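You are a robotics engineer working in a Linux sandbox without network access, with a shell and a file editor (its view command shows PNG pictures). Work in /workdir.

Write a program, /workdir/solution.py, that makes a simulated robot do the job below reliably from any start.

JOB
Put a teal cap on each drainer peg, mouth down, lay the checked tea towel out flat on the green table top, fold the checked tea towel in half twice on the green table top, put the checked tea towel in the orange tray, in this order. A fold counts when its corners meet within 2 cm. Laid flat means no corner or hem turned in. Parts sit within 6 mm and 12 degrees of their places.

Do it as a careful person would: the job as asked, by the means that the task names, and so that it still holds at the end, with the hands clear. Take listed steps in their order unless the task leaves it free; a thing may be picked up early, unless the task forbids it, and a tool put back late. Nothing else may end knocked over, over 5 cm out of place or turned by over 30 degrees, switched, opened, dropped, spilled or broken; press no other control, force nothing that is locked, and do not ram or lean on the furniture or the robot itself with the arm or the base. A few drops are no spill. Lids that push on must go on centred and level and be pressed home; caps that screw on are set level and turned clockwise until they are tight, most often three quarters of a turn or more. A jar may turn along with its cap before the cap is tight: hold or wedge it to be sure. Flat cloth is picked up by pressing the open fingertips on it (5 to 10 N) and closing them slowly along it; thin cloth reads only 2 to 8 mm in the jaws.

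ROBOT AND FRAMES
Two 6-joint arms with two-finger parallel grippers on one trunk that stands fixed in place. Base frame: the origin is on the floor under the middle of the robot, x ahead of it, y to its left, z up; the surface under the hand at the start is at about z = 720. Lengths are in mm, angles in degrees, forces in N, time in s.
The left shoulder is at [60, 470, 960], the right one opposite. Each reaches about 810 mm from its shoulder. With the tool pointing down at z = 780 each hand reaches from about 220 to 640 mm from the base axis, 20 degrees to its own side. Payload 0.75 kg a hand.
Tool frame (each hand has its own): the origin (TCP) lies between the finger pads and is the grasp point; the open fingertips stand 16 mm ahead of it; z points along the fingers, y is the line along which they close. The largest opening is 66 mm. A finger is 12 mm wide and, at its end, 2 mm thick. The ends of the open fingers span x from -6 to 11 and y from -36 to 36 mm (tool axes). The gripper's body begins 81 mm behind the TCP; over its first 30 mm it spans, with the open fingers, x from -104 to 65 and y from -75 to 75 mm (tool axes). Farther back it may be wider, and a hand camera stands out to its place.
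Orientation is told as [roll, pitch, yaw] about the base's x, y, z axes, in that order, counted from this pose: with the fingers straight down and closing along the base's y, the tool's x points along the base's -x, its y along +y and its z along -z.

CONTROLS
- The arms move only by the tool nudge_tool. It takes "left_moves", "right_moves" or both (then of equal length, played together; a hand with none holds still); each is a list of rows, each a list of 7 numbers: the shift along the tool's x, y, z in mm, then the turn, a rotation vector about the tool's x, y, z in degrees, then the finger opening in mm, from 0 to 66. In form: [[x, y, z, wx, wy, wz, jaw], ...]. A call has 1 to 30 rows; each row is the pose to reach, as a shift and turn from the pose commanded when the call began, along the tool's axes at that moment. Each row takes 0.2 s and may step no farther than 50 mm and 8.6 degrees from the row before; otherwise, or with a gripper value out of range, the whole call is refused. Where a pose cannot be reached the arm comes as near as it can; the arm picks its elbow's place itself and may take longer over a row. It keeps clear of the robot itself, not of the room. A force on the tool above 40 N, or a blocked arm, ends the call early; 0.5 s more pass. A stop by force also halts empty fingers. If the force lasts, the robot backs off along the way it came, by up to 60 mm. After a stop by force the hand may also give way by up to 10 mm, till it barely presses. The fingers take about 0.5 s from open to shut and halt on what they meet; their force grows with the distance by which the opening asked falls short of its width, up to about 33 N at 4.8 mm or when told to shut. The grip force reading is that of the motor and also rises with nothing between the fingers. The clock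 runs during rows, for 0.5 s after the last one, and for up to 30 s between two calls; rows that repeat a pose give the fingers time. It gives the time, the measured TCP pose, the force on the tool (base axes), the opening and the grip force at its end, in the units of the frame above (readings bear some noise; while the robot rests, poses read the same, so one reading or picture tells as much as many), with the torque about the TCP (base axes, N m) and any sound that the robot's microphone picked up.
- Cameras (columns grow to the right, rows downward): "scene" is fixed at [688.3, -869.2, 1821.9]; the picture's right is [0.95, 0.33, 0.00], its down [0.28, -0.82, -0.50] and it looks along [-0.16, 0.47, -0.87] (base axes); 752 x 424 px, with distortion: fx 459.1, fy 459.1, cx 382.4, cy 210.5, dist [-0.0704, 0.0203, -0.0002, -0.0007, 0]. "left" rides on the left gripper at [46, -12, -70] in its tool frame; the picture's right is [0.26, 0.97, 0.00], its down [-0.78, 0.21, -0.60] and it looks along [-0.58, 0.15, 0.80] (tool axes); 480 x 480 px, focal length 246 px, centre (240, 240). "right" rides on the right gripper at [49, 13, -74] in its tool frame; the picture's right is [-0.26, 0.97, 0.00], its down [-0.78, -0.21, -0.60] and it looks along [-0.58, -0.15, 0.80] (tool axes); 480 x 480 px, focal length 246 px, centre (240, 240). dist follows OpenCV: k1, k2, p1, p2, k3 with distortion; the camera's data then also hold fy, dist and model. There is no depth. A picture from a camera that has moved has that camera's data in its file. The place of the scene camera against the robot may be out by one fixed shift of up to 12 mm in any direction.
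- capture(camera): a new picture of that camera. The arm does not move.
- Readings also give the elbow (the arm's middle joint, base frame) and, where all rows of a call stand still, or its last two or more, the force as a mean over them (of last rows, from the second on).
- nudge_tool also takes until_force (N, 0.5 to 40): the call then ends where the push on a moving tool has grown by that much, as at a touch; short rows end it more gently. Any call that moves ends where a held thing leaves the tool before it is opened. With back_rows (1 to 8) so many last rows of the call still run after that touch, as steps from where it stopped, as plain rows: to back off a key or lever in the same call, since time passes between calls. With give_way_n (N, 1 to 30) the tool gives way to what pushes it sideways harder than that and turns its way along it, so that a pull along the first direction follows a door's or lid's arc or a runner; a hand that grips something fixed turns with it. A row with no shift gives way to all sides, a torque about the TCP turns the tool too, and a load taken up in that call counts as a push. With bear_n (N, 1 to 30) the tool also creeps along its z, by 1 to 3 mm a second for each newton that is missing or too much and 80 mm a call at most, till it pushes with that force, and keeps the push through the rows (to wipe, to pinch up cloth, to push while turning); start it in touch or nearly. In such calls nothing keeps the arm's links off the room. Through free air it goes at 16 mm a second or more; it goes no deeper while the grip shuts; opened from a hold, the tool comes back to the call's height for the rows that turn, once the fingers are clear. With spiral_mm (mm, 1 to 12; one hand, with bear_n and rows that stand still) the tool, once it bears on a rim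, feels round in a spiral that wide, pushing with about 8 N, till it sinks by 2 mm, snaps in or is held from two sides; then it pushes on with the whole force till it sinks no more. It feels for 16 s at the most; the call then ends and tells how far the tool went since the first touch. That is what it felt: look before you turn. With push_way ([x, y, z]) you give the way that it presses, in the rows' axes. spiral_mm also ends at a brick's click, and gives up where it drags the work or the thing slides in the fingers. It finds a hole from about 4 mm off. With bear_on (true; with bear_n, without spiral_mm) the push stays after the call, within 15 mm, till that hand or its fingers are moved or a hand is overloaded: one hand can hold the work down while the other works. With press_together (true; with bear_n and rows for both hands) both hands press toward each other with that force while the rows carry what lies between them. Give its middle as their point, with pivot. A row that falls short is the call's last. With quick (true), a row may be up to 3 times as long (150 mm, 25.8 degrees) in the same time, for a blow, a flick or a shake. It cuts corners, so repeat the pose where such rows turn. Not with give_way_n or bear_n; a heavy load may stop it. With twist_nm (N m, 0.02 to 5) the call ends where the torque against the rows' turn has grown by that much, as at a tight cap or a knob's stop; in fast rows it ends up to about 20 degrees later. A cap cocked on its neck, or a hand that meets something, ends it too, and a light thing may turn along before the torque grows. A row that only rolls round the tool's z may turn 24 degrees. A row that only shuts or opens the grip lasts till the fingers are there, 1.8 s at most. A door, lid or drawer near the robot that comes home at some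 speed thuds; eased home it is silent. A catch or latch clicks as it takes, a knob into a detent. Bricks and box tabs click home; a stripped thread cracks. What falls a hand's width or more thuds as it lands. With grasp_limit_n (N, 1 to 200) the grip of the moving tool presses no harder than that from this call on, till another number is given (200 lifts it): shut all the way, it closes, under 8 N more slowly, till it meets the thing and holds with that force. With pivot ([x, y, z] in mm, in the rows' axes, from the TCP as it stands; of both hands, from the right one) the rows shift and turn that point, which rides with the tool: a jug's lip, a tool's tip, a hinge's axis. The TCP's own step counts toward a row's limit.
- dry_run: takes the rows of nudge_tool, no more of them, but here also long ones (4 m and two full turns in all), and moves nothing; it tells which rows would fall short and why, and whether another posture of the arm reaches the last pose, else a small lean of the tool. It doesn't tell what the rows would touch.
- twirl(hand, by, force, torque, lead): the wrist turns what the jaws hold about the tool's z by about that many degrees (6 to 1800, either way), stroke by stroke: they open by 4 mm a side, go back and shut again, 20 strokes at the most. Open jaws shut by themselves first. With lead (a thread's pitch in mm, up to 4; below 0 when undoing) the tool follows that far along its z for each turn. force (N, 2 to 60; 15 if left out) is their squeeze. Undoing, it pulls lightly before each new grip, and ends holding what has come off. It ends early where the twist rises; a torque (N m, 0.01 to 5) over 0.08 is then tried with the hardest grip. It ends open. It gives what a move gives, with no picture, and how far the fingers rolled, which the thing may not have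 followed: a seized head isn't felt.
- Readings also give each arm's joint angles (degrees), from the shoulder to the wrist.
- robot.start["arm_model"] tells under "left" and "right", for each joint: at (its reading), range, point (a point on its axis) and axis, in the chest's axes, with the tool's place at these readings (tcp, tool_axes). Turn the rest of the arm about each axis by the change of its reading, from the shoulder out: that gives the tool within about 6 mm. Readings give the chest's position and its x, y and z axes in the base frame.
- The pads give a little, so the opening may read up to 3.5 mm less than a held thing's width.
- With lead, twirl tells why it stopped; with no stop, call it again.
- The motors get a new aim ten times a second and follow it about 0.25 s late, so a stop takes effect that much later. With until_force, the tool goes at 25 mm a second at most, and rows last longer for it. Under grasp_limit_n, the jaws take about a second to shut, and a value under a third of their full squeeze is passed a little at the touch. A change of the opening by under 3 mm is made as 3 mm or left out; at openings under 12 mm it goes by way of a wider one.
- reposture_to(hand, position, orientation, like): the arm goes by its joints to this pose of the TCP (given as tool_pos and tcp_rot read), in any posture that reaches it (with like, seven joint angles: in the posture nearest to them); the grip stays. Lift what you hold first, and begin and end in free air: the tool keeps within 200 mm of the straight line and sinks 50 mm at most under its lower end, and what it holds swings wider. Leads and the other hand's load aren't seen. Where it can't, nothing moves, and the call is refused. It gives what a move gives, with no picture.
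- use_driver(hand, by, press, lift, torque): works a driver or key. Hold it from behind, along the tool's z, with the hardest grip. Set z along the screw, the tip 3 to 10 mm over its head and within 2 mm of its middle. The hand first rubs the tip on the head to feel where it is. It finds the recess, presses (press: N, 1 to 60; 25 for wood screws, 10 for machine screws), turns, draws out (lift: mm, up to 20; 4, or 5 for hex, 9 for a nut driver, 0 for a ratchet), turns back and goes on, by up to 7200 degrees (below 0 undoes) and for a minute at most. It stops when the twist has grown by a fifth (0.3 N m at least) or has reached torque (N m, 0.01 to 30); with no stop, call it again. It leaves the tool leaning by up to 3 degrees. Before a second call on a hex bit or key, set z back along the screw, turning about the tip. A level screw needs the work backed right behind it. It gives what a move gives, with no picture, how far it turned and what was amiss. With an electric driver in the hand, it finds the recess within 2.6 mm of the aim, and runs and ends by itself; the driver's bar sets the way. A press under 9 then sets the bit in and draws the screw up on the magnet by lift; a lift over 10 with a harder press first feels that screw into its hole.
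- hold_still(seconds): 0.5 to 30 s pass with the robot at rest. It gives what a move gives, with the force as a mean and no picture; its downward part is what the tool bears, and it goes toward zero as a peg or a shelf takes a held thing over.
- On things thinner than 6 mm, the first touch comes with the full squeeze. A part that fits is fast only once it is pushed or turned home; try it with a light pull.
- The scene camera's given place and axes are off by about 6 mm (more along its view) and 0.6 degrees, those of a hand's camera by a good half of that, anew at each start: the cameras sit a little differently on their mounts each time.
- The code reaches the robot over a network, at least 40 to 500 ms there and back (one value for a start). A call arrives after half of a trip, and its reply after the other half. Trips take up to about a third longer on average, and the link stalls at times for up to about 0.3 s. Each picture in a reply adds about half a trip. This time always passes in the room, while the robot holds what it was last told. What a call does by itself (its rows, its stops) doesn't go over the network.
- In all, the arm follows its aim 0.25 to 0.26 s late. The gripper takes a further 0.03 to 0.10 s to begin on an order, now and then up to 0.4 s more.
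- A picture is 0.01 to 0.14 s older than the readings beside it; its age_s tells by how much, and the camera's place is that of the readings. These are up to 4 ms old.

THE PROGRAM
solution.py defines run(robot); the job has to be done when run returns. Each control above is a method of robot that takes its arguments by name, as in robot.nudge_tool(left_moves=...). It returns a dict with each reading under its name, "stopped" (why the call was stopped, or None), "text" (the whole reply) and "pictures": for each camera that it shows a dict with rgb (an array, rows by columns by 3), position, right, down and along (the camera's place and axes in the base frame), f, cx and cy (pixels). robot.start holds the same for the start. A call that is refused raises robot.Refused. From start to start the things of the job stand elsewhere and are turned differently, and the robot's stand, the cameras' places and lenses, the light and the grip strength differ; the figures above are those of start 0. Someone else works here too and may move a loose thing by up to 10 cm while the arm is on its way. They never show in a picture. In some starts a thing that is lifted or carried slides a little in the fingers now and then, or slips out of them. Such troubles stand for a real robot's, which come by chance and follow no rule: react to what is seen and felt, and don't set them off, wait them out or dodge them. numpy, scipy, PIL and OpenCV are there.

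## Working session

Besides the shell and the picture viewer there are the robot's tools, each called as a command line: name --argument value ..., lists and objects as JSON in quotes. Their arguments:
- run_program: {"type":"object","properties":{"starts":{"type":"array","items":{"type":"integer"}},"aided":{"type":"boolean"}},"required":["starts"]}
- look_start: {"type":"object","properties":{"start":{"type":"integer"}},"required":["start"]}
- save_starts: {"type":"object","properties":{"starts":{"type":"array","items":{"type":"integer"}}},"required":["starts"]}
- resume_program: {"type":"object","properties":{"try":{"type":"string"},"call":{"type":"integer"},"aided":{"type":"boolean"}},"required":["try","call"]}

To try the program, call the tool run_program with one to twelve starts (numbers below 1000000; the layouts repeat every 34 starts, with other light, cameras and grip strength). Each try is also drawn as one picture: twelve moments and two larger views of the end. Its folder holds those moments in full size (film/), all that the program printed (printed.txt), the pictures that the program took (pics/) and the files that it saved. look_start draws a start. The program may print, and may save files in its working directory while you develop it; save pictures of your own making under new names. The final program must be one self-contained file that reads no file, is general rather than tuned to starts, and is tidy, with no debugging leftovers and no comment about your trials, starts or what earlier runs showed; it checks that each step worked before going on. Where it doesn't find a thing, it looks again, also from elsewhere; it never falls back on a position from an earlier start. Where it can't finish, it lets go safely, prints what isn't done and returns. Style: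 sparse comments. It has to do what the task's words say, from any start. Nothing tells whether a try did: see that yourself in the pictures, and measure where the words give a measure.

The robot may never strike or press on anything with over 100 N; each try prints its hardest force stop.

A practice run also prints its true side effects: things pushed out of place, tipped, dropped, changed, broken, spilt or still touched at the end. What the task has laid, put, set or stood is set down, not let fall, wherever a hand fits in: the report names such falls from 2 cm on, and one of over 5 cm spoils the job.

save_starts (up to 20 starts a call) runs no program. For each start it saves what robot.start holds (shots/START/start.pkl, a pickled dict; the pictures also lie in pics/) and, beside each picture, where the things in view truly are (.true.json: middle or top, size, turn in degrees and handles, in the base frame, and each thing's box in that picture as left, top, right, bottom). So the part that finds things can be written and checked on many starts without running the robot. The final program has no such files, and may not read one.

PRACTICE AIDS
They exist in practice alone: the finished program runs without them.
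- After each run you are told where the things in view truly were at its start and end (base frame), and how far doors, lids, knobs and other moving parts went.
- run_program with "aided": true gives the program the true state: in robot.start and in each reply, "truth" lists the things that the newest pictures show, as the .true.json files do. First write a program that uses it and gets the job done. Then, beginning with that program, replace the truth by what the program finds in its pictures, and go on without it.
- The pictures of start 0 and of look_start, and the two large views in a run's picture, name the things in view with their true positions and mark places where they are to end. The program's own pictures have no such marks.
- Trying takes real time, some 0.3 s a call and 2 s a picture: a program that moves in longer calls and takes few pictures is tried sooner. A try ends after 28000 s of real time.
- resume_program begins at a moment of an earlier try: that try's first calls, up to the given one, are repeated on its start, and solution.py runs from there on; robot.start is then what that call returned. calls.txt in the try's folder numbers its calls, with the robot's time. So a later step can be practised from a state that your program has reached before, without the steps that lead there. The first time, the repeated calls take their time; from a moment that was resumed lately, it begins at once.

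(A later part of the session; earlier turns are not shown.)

```bash
cd /workdir && ls dev runs | head -100 && wc -l dev/*.py
```

```text
dev:
base0.py
calib.pkl
calib2.py
calib_study.py
capdbg.py
caps.py
chg.py
cloth.py
cloth_v1.py
clothdbg.py
col.py
core.py
counter.txt
creep.py
crop.py
dbg.py
dbg2.py
e1.py
e10.py
e11.py
e12.py
e13.py
e14.py
e2.py
e3.py
e4.py
e5.py
e6.py
e7.py
e8.py
e9.py
fake.py
fake2.py
fem.py
fing.py
fing2.py
fric.py
fric2.py
hunt.py
hunt2.py
ik.py
ik2.py
lab2.py
layouts.py
ld.py
lookouts.py
main.py
mont.py
nearc.py
resume.txt
snap1.py
sw.py
sw2.py
tr.py
traces.py
variants.txt
x2.py
x3.py
x4.py
x5.py

runs:
003_start0
004_start1
004_start2
004_start5
004_start7
005_start1
005_start15
005_start24
005_start31
006_start117
006_start15
006_start49
006_start83
007_start119
007_start153
007_start17
007_start187
007_start51
007_start85
008_start119
008_start153
008_start17
008_start187
008_start51
008_start85
009_start119
009_start17
009_start51
009_start85
010_start119
010_start17
010_start51
010_start85
011_start119
011_start17
011_start51
011_start85
    33 dev/base0.py
    49 dev/calib2.py
    63 dev/calib_study.py
    23 dev/capdbg.py
   235 dev/caps.py
    14 dev/chg.py
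   225 dev/cloth.py
   270 dev/cloth_v1.py
    17 dev/clothdbg.py
    27 dev/col.py
   720 dev/core.py
    12 dev/creep.py
     5 dev/crop.py
    82 dev/dbg.py
    49 dev/dbg2.py
    33 dev/e1.py
    38 dev/e10.py
    38 dev/e11.py
    47 dev/e12.py
    46 dev/e13.py
    25 dev/e14.py
    16 dev/e2.py
    29 dev/e3.py
    26 dev/e4.py
    52 dev/e5.py
    58 dev/e6.py
    59 dev/e7.py
    35 dev/e8.py
    83 dev/e9.py
    30 dev/fake.py
    65 dev/fake2.py
    51 dev/fem.py
    17 dev/fing.py
    55 dev/fing2.py
    30 dev/fric.py
    17 dev/fric2.py
    15 dev/hunt.py
    30 dev/hunt2.py
    15 dev/ik.py
    21 dev/ik2.py
   155 dev/lab2.py
    13 dev/layouts.py
    31 dev/ld.py
    17 dev/lookouts.py
    20 dev/main.py
    13 dev/mont.py
    16 dev/nearc.py
    27 dev/snap1.py
    19 dev/sw.py
    18 dev/sw2.py
    11 dev/tr.py
    28 dev/traces.py
    71 dev/x2.py
   108 dev/x3.py
   119 dev/x4.py
   137 dev/x5.py
  3558 total
```

```bash
cd /workdir && cat dev/core.py
```

```text
"""Caps onto the drainer pegs, then the tea towel: laid flat, folded twice, put in the tray."""
import itertools

import cv2
import numpy as np
from scipy.ndimage import binary_fill_holes, distance_transform_edt, map_coordinates
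from scipy.optimize import least_squares, minimize
from scipy.spatial.transform import Rotation

SIDES = ('left', 'right')
UP = np.array([0., 0., 1.])
TABLE_Z = 720.
TABLE_SIZE = (580., 1180.)
BOARD_Z = 728.
BOARD_SIZE = (170., 300.)
TRAY_Z, TRAY_RIM = 724., 750.
TRAY_SIZE = (300., 230.)
TIP = np.array([3.7, 0., 16.])
DEADBAND = np.array([.27, .35, .42, .15, .1, .25])
STIFFNESS = np.array([60., 265., 227., 15., 37., 15.])


class Trouble(Exception):
    pass


# ---------------------------------------------------------------- geometry

def norm(v):
    return np.linalg.norm(v, axis=-1)


def unit(v):
    v = np.asarray(v, float)
    return v / np.maximum(norm(v), 1e-9)[..., None]


def heading(deg):
    return np.array([np.cos(np.radians(deg)), np.sin(np.radians(deg))])


def bearing(v):
    return np.degrees(np.arctan2(v[1], v[0]))


def wrap(deg, period=360):
    return (deg + period / 2) % period - period / 2


def across(v):
    return np.stack([-v[..., 1], v[..., 0]], -1)


def at_height(xy, z):
    xy = np.asarray(xy, float)[..., :2]
    return np.concatenate([xy, np.broadcast_to(z, xy.shape[:-1])[..., None]], -1)


def turn(rotvec):
    return cv2.Rodrigues(np.radians(np.asarray(rotvec, float)))[0]


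def rotvec(R):
    return Rotation.from_matrix(R).as_rotvec(degrees=True)


def frame(p=(0, 0, 0), R=np.eye(3)):
    T = np.eye(4)
    T[:3, :3], T[:3, 3] = R, p
    return T


def nudged(x):
    return frame(x[:3], turn(x[3:6]))


def apply(T, points):
    return np.asarray(points, float) @ T[:3, :3].T + T[:3, 3]


def shifted(T, by):
    return frame(T[:3, 3] + by, T[:3, :3])


def pose(p, yaw=0., lean=0., roll=0.):
    """Fingertip pose: the camera faces along yaw, and the fingers lean that way from the vertical."""
    return frame(p, turn([0, 0, yaw]) @ turn([0, -lean, 0]) @ turn([roll, 0, 0]) @ np.diag([-1., 1., -1.]))


def blend(A, B, t):
    R = turn(t * rotvec(B[:3, :3] @ A[:3, :3].T)) @ A[:3, :3]
    return frame(A[:3, 3] + t * (B[:3, 3] - A[:3, 3]), R)


def rectangle(place, size):
    u = heading(place[2])
    signs = np.array([[-1, -1], [1, -1], [1, 1], [-1, 1]])
    return np.array(place[:2]) + (signs * size / 2) @ np.array([u, across(u)])


def depth_inside(points, corners):
    """How far points lie within a convex, counter-clockwise polygon (below 0: outside)."""
    inward = across(unit(np.roll(corners, -1, 0) - corners))
    return ((np.asarray(points)[..., None, :2] - corners) * inward).sum(-1).min(-1)


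def sample(image, uv, outside=0.):
    return map_coordinates(image, [uv[..., 1], uv[..., 0]], order=1, cval=outside)


def disc(radius):
    return cv2.getStructuringElement(cv2.MORPH_ELLIPSE, (2 * radius + 1,) * 2)


def morph(mask, op, radius):
    return cv2.morphologyEx(mask.astype(np.uint8), op, disc(radius)) > 0


def blobs(mask, least):
    count, labels, stats, _ = cv2.connectedComponentsWithStats(mask.astype(np.uint8), connectivity=4)
    order = sorted(range(1, count), key=lambda i: -stats[i, 4])
    return [labels == i for i in order if stats[i, 4] >= least]


def pixels(mask):
    return np.argwhere(mask)[:, ::-1].astype(float)


# ---------------------------------------------------------------- arms

class Arm:
    """Joint model of one arm, with the offsets that lie between its readings and the truth."""
    JOINTS = [0, 1, 3, 4, 5, 6]

    def __init__(self, side, start):
        model = start['arm_model'][side]
        chest = np.array(start['chest position'])
        self.side = side
        self.rest = np.array(model['at'])[self.JOINTS]
        self.limits = np.array(model['range'])[self.JOINTS]
        self.axes = unit(np.array(model['axis'])[self.JOINTS])
        self.points = np.array(model['point'])[self.JOINTS] + chest
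        self.tool = frame(model['tcp'] + chest, Rotation.from_matrix(np.array(model['tool_axes']).T).as_matrix())
        self.shoulder = self.points[1]
        self.error = np.zeros(15)
        self.mount_error = np.zeros(6)
        self.mount = None
        self.jaw = 66.
        self.q = self.rest
        self.read(start)
        self.aim = self.q.copy()
        self.goal = self.tip()

    def chain(self, q):
        T, axes, points = np.eye(4), [], []
        for axis, point, angle in zip(self.axes, self.points, q - self.rest):
            axes.append(T[:3, :3] @ axis)
            points.append(apply(T, point))
            R = turn(axis * angle)
            T = T @ frame(point - R @ point, R)
        return T @ self.tool, np.array(axes), np.array(points)

    def true_tool(self, q, error=None):
        error = self.error if error is None else error
        offsets = error[:6].copy()
        if error[12:].any():
            T, _, points = self.chain(q)
            outward = unit((points[4] - self.shoulder)[:2])
            offsets[[1, 2, 4]] += error[12:] * ((T[:2, 3] - points[[1, 2, 4], :2]) @ outward) / 300
        R = turn(error[9:12])
        return frame(self.shoulder - R @ self.shoulder + error[6:9], R) @ self.chain(q + offsets)[0]

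    def tip(self, q=None):
        return self.true_tool(self.q if q is None else q) @ frame(TIP)

    def bulk(self):
        """Convex lumps that together cover the arm."""
        tool, points = self.true_tool(self.q), self.chain(self.q)[2]
        spine = np.r_[points[[1, 2, 4]], [apply(tool, [0, 0, -130])]]
        cube = np.array(list(itertools.product((-1, 1), repeat=3)))
        lumps = [bead + 42 * cube for a, b in zip(spine, spine[1:]) for bead in np.linspace(a, b, 5)]
        lumps.append(apply(tool, cube * [90, 78, 45] + [-20, 0, -120]))
        return lumps + [apply(tool, finger_points(FINGER_HULL, sign, self.width)) for sign in (-1, 1)]

    def solve(self, goal, q, as_read=False):
        """Joint readings, found from q on, that bring the fingertips to the goal; None if there are none."""
        for _ in range(40):
            tool, axes, points = self.chain(q if as_read else q + self.error[:6])
            T = tool if as_read else self.tip(q)
            miss = np.r_[goal[:3, 3] - T[:3, 3], 200 * np.radians(rotvec(goal[:3, :3] @ T[:3, :3].T))]
            if norm(miss) < .05:
                inside = (q > self.limits[:, 0] + 2) & (q < self.limits[:, 1] - 2)
                return q if as_read or (inside.all() and q[2] > 10) else None
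            J = np.r_[np.cross(axes, T[:3, 3] - points).T, 200 * axes.T]
            step = np.degrees(np.linalg.solve(J.T @ J + 4 * np.eye(6), J.T @ miss))
            q = q + step * min(1, 20 / np.abs(step).max())
        return None

    def overreach(self, T):
        """By how much the wrist lies too far out for the arm's length or the shoulder's stop."""
        wrist = T[:3, 3] - 216 * T[:3, 2] - self.shoulder
        return max(norm(wrist) - 572, np.hypot(max(norm(wrist[:2]) - 300, 0), min(wrist[2] - 57, 0)) - 288)

    def eased(self, T, axis=None):
        """Swings the hand about its fingertips, about the axis if one is given, as far as the reach asks."""
        if axis is None:
            axis = np.cross(unit(at_height(T[:3, 3] - self.shoulder, 0)), UP)
        for angle, sign in itertools.product(range(42), (1, -1)):
            swung = frame(T[:3, 3], turn(axis * sign * angle) @ T[:3, :3])
            if self.overreach(swung) < 0:
                return swung
        raise Trouble('the %s hand cannot reach %s' % (self.side, T[:3, 3].round()))

    def read(self, reply):
        name = self.side + '_'
        angles = np.array(reply[name + 'joint angles'])[self.JOINTS]
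        T = self.chain(angles)[0]
        T[:3, 3] = reply[name + 'tool_pos']
        fine = self.solve(T, angles, as_read=True)
        self.q = angles if fine is None or np.abs(fine - angles).max() > .3 else fine
        self.width = reply[name + 'width']
        self.force = np.array(reply.get(name + 'mean force', reply[name + 'ft_force']))

    def joint_path(self, poses):
        q, path = self.q, []
        for T in poses:
            q = self.solve(T, q)
            if q is None:
                raise Trouble('the %s hand cannot reach %s' % (self.side, T[:3, 3].round()))
            path.append(q)

    def aims(self, path):
        """Commands that lead each joint by what its friction holds it back."""
        lead, last, aims = np.clip(self.aim - self.q, -DEADBAND, DEADBAND), self.q, []
        for q in path:
            moving = np.abs(q - last) > DEADBAND / 3
            lead = np.where(moving, np.sign(q - last) * DEADBAND, lead)
            last = np.where(moving, q, last)
            aims.append(q + lead)
        return aims

    def strain(self, q, force):
        """By how much the commands must lead the joints for the fingertips to push with that force."""
        tool, axes, points = self.chain(q)
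        return np.degrees(np.cross(axes, apply(tool, TIP) - points) @ force / 1000 / STIFFNESS)

    def rows(self, aims, jaws):
        back = np.linalg.inv(self.chain(self.aim)[0])
        steps = [back @ self.chain(q)[0] for q in aims]
        return [[*map(float, T[:3, 3]), *map(float, rotvec(T[:3, :3])), float(jaw)] for T, jaw in zip(steps, jaws)]


class Hands:
    """Moves one or both hands; poses are those of the point between the fingertips."""

    def __init__(self, robot):
        self.robot = robot
        self.arms = {side: Arm(side, robot.start) for side in SIDES}

    def __getitem__(self, side):
        return self.arms[side]

    def send(self, aims, jaws=None, free=True, **options):
        jaws = {s: (jaws or {}).get(s, [self[s].jaw] * len(aims[s])) for s in aims}
        reply = self.robot.nudge_tool(**{s + '_moves': self[s].rows(aims[s], jaws[s]) for s in aims}, **options)
        for side, arm in self.arms.items():
            before = arm.q
            arm.read(reply)
            if side in aims:
                arm.jaw = jaws[side][-1]
                arm.aim = arm.q.copy() if reply['stopped'] else aims[side][-1]
                if free:
                    lead = np.clip(arm.aim - arm.q, -2 * DEADBAND, 2 * DEADBAND)
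                    arm.aim = arm.q + np.where(np.abs(arm.q - before) > .2, (lead + np.sign(lead) * DEADBAND) / 2, lead)
        return reply

    def follow(self, paths, step=30., jaws=None, settle=0.):
        """Runs the hands together through their lists of poses, easing in and out."""
        keys = {s: [self[s].tip()] + list(path) for s, path in paths.items()}
        legs = [max(max(norm(k[i + 1][:3, 3] - k[i][:3, 3]) / step,
                        norm(rotvec(k[i + 1][:3, :3] @ k[i][:3, :3].T)) / 6, 1e-3) for k in keys.values())
                for i in range(len(next(iter(keys.values()))) - 1)]
        marks = np.r_[0, np.cumsum(legs)]
        speeds = np.ones(int(np.ceil(marks[-1])) + 1)
        speeds[[0, -1]] = .5
        places = np.interp(np.cumsum(speeds) / speeds.sum() * marks[-1], marks, np.arange(len(marks)))
        aims = {}
        for side, k in keys.items():
            poses = [blend(k[min(int(t), len(legs) - 1)], k[min(int(t) + 1, len(legs))], t - min(int(t), len(legs) - 1))
                     for t in places]
            aims[side] = self[side].aims(self[side].joint_path(poses))
        ease = int(max(norm(self[s].tip(a[0])[:3, 3] - self[s].tip(self[s].aim)[:3, 3]) for s, a in aims.items()) / 36)
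        aims = {s: [*np.linspace(self[s].aim, a[0], ease + 2)[1:-1], *a] for s, a in aims.items()}
        for i in range(0, len(places) + ease, 30):
            part = {s: a[i:i + 30] for s, a in aims.items()}
            reply = self.send(part, {s: [w] * len(part[s]) for s, w in (jaws or {}).items()})
            astray = max(norm(self[s].tip()[:3, 3] - self[s].tip(part[s][-1])[:3, 3]) for s in part)
            if reply['stopped'] or astray > 30:
                raise Trouble('a move was cut short: %s' % reply['stopped'])
        for side in keys:
            self[side].goal = keys[side][-1]
        if settle:
            self.settle(list(keys), settle)

    def move(self, side, goal, step=30., jaw=None, settle=0.):
        self.follow({side: [goal]}, step, None if jaw is None else {side: jaw}, settle)

    def settle(self, sides, within):
        for _ in range(5):
            aims = {}
            for arm in map(self.arms.get, sides):
                off = (arm.goal[:3, 3] - arm.tip()[:3, 3]) * [1, 1, .5]
                if norm(off) > within:
                    miss = arm.joint_path([shifted(arm.tip(), off)])[0] - arm.q
                    lead = np.sign(miss) * np.maximum(np.sign(miss) * (arm.aim - arm.q), .6 * DEADBAND)
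                    aims[arm.side] = [np.where(np.abs(miss) > .07, arm.q + miss + lead, arm.aim)] * 2
            if not aims:
                return
            self.send(aims)

    def press(self, goals, force):
        """Lowers the fingertips onto the goals and leaves them pressing down there."""
        aims = {}
        for side, goal in goals.items():
            arm = self[side]
            way = [blend(arm.tip(), goal, t) for t in (.3, .6, .85, 1)]
            aims[side] = arm.aims(arm.joint_path(way))
            aims[side] += [aims[side][-1] + t * arm.strain(aims[side][-1], -force * UP) for t in (.4, .8, 1, 1)]
            arm.goal = goal
        return self.send(aims, free=False)

    def drag(self, paths, forces, jaws=None):
        """Runs the hands through one pose a row, each pressing down with its force."""
        aims = {s: [q + self[s].strain(q, -forces[s] * UP) for q in self[s].aims(self[s].joint_path(path + path[-1:]))]
                for s, path in paths.items()}
        for i in range(0, len(next(iter(aims.values()))), 30):
            widths = {s: [*w, w[-1]][i:i + 30] for s, w in (jaws or {}).items()}
            if self.send({s: a[i:i + 30] for s, a in aims.items()}, widths, free=False)['stopped']:
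                break

    def rise(self, sides, by):
        self.follow({s: [shifted(self[s].tip(), by * UP)] for s in sides}, 15)

    def park(self, *sides):
        self.follow({s: [pose([330, 420 if s == 'left' else -420, 900])] for s in sides}, 40, {s: 66 for s in sides})

    def set_jaws(self, widths, rows=1, free=True, **options):
        aims = {s: [self[s].aim] * (rows + 1) for s in widths}
        jaws = {s: [*np.linspace(self[s].jaw, w, rows + 1)[1:], w] for s, w in widths.items()}
        return self.send(aims, jaws, free, **options)


# ---------------------------------------------------------------- pictures

def finger_points(local, sign, width):
    return (np.array(local, float) + [0, width / 2, 0]) * [1, sign, 1]


def finger_outline(width):
    """Points on the edges of the fingers that the hand's camera sees against the room, and their directions."""
    edges = [([8.3, 3, 16], [17.1, 19, -25], np.linspace(.08, .6, 12)),
             ([-1, 0, 16], [8.3, 0, 16], np.linspace(.2, .8, 6)),
             ([-20.5, 5, -40], [-1, 0, 16], np.linspace(.1, .95, 16))]
< truncated lines 365-426 >
        return at_height(flat, 1.) @ self.T[:3, :3].T

    def ground(self, uv, z=TABLE_Z):
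        rays = self.rays(uv)
        return (self.T[:3, 3] + rays * ((z - self.T[2, 3]) / np.minimum(rays[..., 2:], -1e-3)))[..., :2]

    def sees(self, points):
        ahead = (np.asarray(points) - self.T[:3, 3]) @ self.T[:3, 2] > 10
        return ahead & (sample(self.hidden.astype(np.float32), self.project(points), 1.) < .01)

    def normals(self, points, ways, T=None):
        uv = self.project(points, T)
        return uv, across(unit(self.project(points + ways, T) - uv))

    def mask_fingers(self):
        T = self.arm.mount @ nudged(self.arm.mount_error)
        mask = np.zeros(self.hidden.shape, np.uint8)
        for sign in (-1, 1):
            uv = self.project(finger_points(FINGER_HULL, sign, self.width), T)
            cv2.fillConvexPoly(mask, cv2.convexHull(np.clip(uv, -9000, 9000).astype(np.int32)), 1)
        mask[int(.86 * len(mask)):] = 1
        self.hidden = morph(mask, cv2.MORPH_DILATE, 2)

    def mask_arm(self, arm):
        mask = np.zeros(self.hidden.shape, np.uint8)
        for lump in arm.bulk():
            ahead = (lump - self.T[:3, 3]) @ self.T[:3, 2] > 15
            if ahead.sum() > 2:
                uv = np.clip(self.project(lump[ahead]), -9000, 9000)
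                cv2.fillConvexPoly(mask, cv2.convexHull(uv.astype(np.int32)), 1)
        self.hidden = self.hidden | morph(mask, cv2.MORPH_DILATE, 2)


class Plan:
    """A level grid onto which pictures are projected."""

    def __init__(self, corners, margin, step):
        self.low, self.step = np.min(corners, 0)[:2] - margin, step
        axes = map(np.arange, self.low, np.max(corners, 0)[:2] + margin, (step, step))
        self.points = np.stack(np.meshgrid(*axes), -1)

    def of(self, view, image, z):
        points = at_height(self.points, z)
        uv = view.project(points).astype(np.float32)
        return cv2.remap(image.astype(np.float32), uv, None, cv2.INTER_LINEAR), view.sees(points)

    def at(self, image, xy):
        return sample(image, (xy - self.low) / self.step)

    def vote(self, views, verdict, z):
        """The verdict (1, -1, or 0 for none) on each point, led by the view that shows it sharpest."""
        votes = 0.
        for view in views:
            value, seen = self.of(view, verdict(view), z)
            rays = at_height(self.points, z) - view.T[:3, 3]
            votes = votes + seen * value * (view.f[0] * rays[..., 2] / norm(rays) ** 2) ** 6
        return np.sign(votes) * (np.abs(votes) > 1e-6)

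    def fit(self, verdicts, size):
        """Centre and angle of the rectangle of that size whose verdicts add up to most."""
        verdicts = verdicts.astype(np.float32)
        middle, steps = np.median(self.points[verdicts > 0], 0), np.arange(-420, 420, 3.)

        def best_at(angle):
            u = heading(angle)
            grid = middle + steps[None, :, None] * u + steps[:, None, None] * across(u)
            sums = cv2.boxFilter(self.at(verdicts, grid), -1, tuple(int(s / 6) * 2 + 1 for s in size), normalize=False)
            return sums.max(), *grid.reshape(-1, 2)[sums.argmax()], angle

        rough = max(map(best_at, range(-90, 90, 4)))[3]
        return np.array(max(map(best_at, rough + np.arange(-3, 3.1, .5)))[1:])


def steepest(image, uv, normals, reach):
    """Where the image rises most along each normal, and by how much."""
    steps = np.arange(-reach - .75, reach + .76, .25)
    values = sample(image, uv[:, None] + steps[:, None] * normals[:, None], np.nan)
    rise = np.nan_to_num(values[:, 6:] - values[:, :-6], nan=-1e3)
    best = rise.argmax(1)
    inner = (best > 0) & (best < rise.shape[1] - 1) & np.isfinite(values).all(1)
    return uv + steps[best + 3][:, None] * normals, np.where(inner, rise.max(1), 0.)


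# ---------------------------------------------------------------- calibration

class Rig:
    """Finds the table, the draining board and the true poses of arms and cameras from the edges they show."""
    ARM_SPREAD = [.7, .7, .7, 3, 2, 3, 4, 4, 4, .4, .4, .4, .3, .3, .3]
    MOUNT_SPREAD = [5, 5, 5, .35, .35, .35]
    SCENE_SPREAD = [10, 10, 14, .6, .6, .6, 1.]

    def __init__(self, robot, hands):
        self.robot, self.hands = robot, hands
        self.table, self.board, self.tray = np.zeros((3, 3))
        self.scene_error = np.zeros(7)
        self.views, self.finger_edges = [], {}

    def look(self, name):
        picture = self.robot.capture(camera=name)['pictures'][name]
        arm = self.hands.arms.get(name)
        view = View(name, picture, arm)
        if arm:
            view.mount = np.linalg.inv(arm.chain(view.q)[0]) @ view.given
            if arm.mount is None:
                arm.mount = view.mount
        self.place(view)
        for other in self.hands.arms.values():
            if other is not arm and self.finger_edges:
                view.mask_arm(other)
        return view

    def place(self, view):
        view.T, view.f = self.camera(view, self.packed())
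        if view.arm:
            view.mask_fingers()

    def packed(self):
        arms = [np.r_[self.hands[s].error, self.hands[s].mount_error] for s in SIDES]
        return np.r_[arms[0], arms[1], self.scene_error, self.table, self.board]

    def unpack(self, x):
        for side, part in zip(SIDES, (x[:21], x[21:42])):
            self.hands[side].error, self.hands[side].mount_error = part[:15], part[15:]
        self.scene_error, self.table, self.board = x[42:49], x[49:52], x[52:55]

    def camera(self, view, x):
        if not view.arm:
            return view.given @ nudged(x[42:48]), view.given_f * (1 + x[48] / 100)
        part = x[21 * SIDES.index(view.name):]
        return view.arm.true_tool(view.q, part[:15]) @ view.mount @ nudged(part[15:21]), view.given_f

    @staticmethod
    def lines(x):
        """Ends of the table's and the board's edges; seen from above, the green lies on their left."""
        table = at_height(rectangle(x[49:52], TABLE_SIZE), TABLE_Z)
        board = at_height(rectangle(x[52:55], BOARD_SIZE)[::-1], BOARD_Z)
        return np.r_[table, board], np.r_[np.roll(table, -1, 0), np.roll(board, -1, 0)]

    def outline(self):
        return rectangle(self.table, TABLE_SIZE)

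    def guess_table(self, view):
        felt = blobs(morph(view.green, cv2.MORPH_OPEN, 2), 400)
        if not felt:
            return False
        low, high = np.percentile(view.ground(pixels(np.any(felt, 0))), [.1, 99.9], axis=0)
        self.table = np.array([high[0] - TABLE_SIZE[0] / 2, (low[1] + high[1]) / 2, 0.])
        return abs(high[1] - low[1] - TABLE_SIZE[1]) < 90

    def guess_board(self, view):
        wood = pixels((view.wood | view.teal) & ~view.hidden)
        wood = wood[depth_inside(view.ground(wood), self.outline()) > 20].astype(int)
        mask = np.zeros(view.wood.shape, bool)
        mask[wood[:, 1], wood[:, 0]] = True
        for blob in blobs(morph(mask, cv2.MORPH_OPEN, 3), 800):
            centre, size, angle = cv2.minAreaRect(view.ground(pixels(blob), BOARD_Z).astype(np.float32))
            if np.abs(np.sort(size) - BOARD_SIZE).max() < 45:
                self.board = np.r_[centre, wrap(angle + (0 if size[0] < size[1] else 90), 180)]
                return True
        return False

    def survey(self):
        hands = self.hands
        table = board = False
        for right in ([330, -400, 1020], [300, -560, 1000], [420, -250, 1020], [230, -330, 1050]):
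            hands.follow({'left': [pose([330, 260, 980], 0, -15)], 'right': [pose(right, 0, -20)]}, 40)
            scene, above = self.look('scene'), self.look('right')
            table = table or self.guess_table(scene)
            board = table and (self.guess_board(scene) or self.guess_board(above))
            if board:
                break
        else:
            raise Trouble('the table and the draining board are not in sight')
        self.views = [scene, above, self.look('left')]
        t, b = at_height(self.table, TABLE_Z), at_height(self.board, TABLE_Z)
        for left, right in ((pose(t + [-150, 400, 150], 50), pose(b + [20, -20, 150], 60)),
                            (pose(t + [-20, 300, 120], -35, 25), pose(b + [-30, 0, 90], 0)),
                            (pose(t + [-160, 220, 140], -75, 5), pose(b + [30, 0, 150], -60)),
                            (pose(t + [-110, 400, 170], -150, -10), pose(b + [50, 230, 130], 55, 25)),
                            (pose(t + [-140, 440, 110], -20, 0), pose(b + [130, 120, 180], 150, -10))):
            hands.follow({'left': [left], 'right': [right]}, 40)
            self.views += [self.look(side) for side in SIDES]
        self.calibrate()
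        self.locate_tray(self.views)

    def locate_tray(self, views):
        plan = Plan(self.outline(), 0, 2.)
        orange = plan.vote(views, lambda view: view.orange * 1. - view.green, TRAY_RIM)
        orange[depth_inside(plan.points, self.outline()) < 20] = 0
        if (orange > 0).sum() * plan.step ** 2 < .3 * np.prod(TRAY_SIZE):
            raise Trouble('the tray is not in sight')
        self.tray = plan.fit(orange, TRAY_SIZE)

    def fit_fingers(self, side):
        views = [v for v in self.views if v.name == side]
        arm, view = self.hands[side], views[0]
        light = np.sqrt(np.mean([np.minimum(v.bright, 140) for v in views], 0))
        points, ways = finger_outline(view.width)
        _, normals = view.normals(points, ways, arm.mount)
        shifts = np.array(list(itertools.product(np.arange(-15, 15.1, 1.5), repeat=3)))
        uv = view.project(points - (shifts @ arm.mount[:3, :3].T)[:, None], arm.mount)
        score = np.clip(sample(light, uv + 2.5 * normals) - sample(light, uv - 2.5 * normals), -2, 2).mean(1)
        arm.mount_error = np.r_[shifts[score.argmax()], 0, 0, 0]
        uv, normals = view.normals(points, ways, arm.mount @ nudged(arm.mount_error))
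        self.finger_edges[side] = view, points, steepest(light ** 2, uv, normals, 4)[0], normals

    def match_roughly(self, view, gate):
        """Pairs the wooden rims of the green with the nearest edge of the model that faces the same way."""
        soft = cv2.GaussianBlur(view.green.astype(np.float32), (0, 0), 2)
        uv = pixels(view.green & ~morph(view.green, cv2.MORPH_ERODE, 1) & ~view.hidden)[::3]
        outward = -unit(np.stack([sample(cv2.Sobel(soft, -1, *d), uv) for d in ((1, 0), (0, 1))], -1))
        wood, green = view.wood.astype(np.float32), view.green.astype(np.float32)
        keep = np.max([sample(wood, uv + d * outward) for d in (2, 3, 5)], 0) > .5
        keep &= sample(green, uv - 5 * outward) > .5
        uv, outward = uv[keep], outward[keep]
        line, share, points, ways = self.edge_samples(view, 4)
        if not len(uv) or not len(line):
            return line[:0], share[:0], uv[:0], uv[:0]
        model, normals = view.normals(points, ways)
        gaps = norm(uv[:, None] - model) + 1e4 * (outward @ normals.T < .9)
        nearest, keep = gaps.argmin(1), gaps.min(1) < gate
        nearest = nearest[keep]
        return line[nearest], share[nearest], uv[keep], normals[nearest]

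    def edge_samples(self, view, spacing):
        starts, ends = self.lines(self.packed())
        counts = (norm(ends - starts) / spacing).astype(int)
        line = np.repeat(np.arange(8), counts)
        share = np.concatenate([np.linspace(.01, .99, n) for n in counts])
        points = starts[line] + share[:, None] * (ends - starts)[line]
        keep = (points - view.T[:3, 3]) @ view.T[:3, 2] > 30
        keep &= np.abs(view.project(points) - view.centre).max(1) < 1.3 * view.centre.max()
        return line[keep], share[keep], points[keep], unit(ends - starts)[line[keep]]

    def match_finely(self, view, reach):
        line, share, points, ways = self.edge_samples(view, 3)
        uv, normals = view.normals(points, ways)
        apart = np.diff(np.floor(np.cumsum(np.r_[0, norm(np.diff(uv, axis=0))]) / 6), prepend=-1) > 0
        found, rise = steepest(view.smooth[..., 0], uv, normals, reach)
        wood, green = view.wood.astype(np.float32), view.green.astype(np.float32)
        keep = apart & (rise > 4) & view.sees(points)
        keep &= np.max([sample(wood, found + d * normals) for d in (1.5, 2.5)], 0) > .5
        keep &= np.max([sample(green, found - d * normals) for d in (4, 8, 12)], 0) > .5
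        return line[keep], share[keep], found[keep], normals[keep]

    def edge_misses(self, view, match, x):
        line, share, uv, normals = match
        starts, ends = self.lines(x)
        points = starts[line] + share[:, None] * (ends - starts)[line]
        return ((view.project(points, *self.camera(view, x)) - uv) * normals).sum(1)

    def adjust(self, matches, tolerance, rounds=2):
        spread = np.r_[(self.ARM_SPREAD + self.MOUNT_SPREAD) * 2, self.SCENE_SPREAD, 1e4, 1e4, 1., 1e4, 1e4, 1e3]
        x = self.packed()

        def finger_misses(side, x):
            view, points, uv, normals = self.finger_edges[side]
            T = view.arm.mount @ nudged(x[21 * SIDES.index(side) + 15:])
            return 2 * ((view.project(points, T) - uv) * normals).sum(1)

        terms = [(lambda x, v=v, m=m: self.edge_misses(v, m, x), v.name, tolerance, .4 / max(tolerance, 1))
                 for v, m in zip(self.views, matches) if len(m[0])]
        terms += [(lambda x, s=s: finger_misses(s, x), s, 2., 1.) for s in self.finger_edges]
        columns = {'left': range(21), 'right': range(21, 42), 'scene': range(42, 49)}
        for _ in range(rounds):
            H, g = np.diag(spread ** -2.), x / spread ** 2
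            for misses, name, scale, weight in terms:
                r = misses(x)
                J = np.zeros((len(r), len(x)))
                for i in [*columns[name], *range(49, 55)]:
                    J[:, i] = (misses(x + .01 * np.eye(len(x))[i]) - r) / .01
                w = weight ** 2 / (1 + (r / scale) ** 2)
                H, g = H + J.T @ (w[:, None] * J), g + J.T @ (w * r)
            x = x - np.linalg.solve(H, g)
        self.unpack(x)
        for view in self.views:
            self.place(view)

    def calibrate(self):
        """Fits everything to the views gathered so far; gives the usual miss of their edges in pixels."""
        for side in SIDES:
            if side not in self.finger_edges and any(v.name == side for v in self.views):
                self.fit_fingers(side)
        for view in self.views:
            self.place(view)
        for gate in (55, 40, 25, 12):
            self.adjust([self.match_roughly(v, gate) for v in self.views], gate / 4)
        for reach in (5, 3):
            matches = [self.match_finely(v, reach) for v in self.views]
            self.adjust(matches, 1.)
        for arm in self.hands.arms.values():
            arm.goal = arm.tip()
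        return [np.median(np.abs(self.edge_misses(v, m, self.packed()))) if len(m[0]) > 10 else np.inf
                for v, m in zip(self.views, matches)]
```

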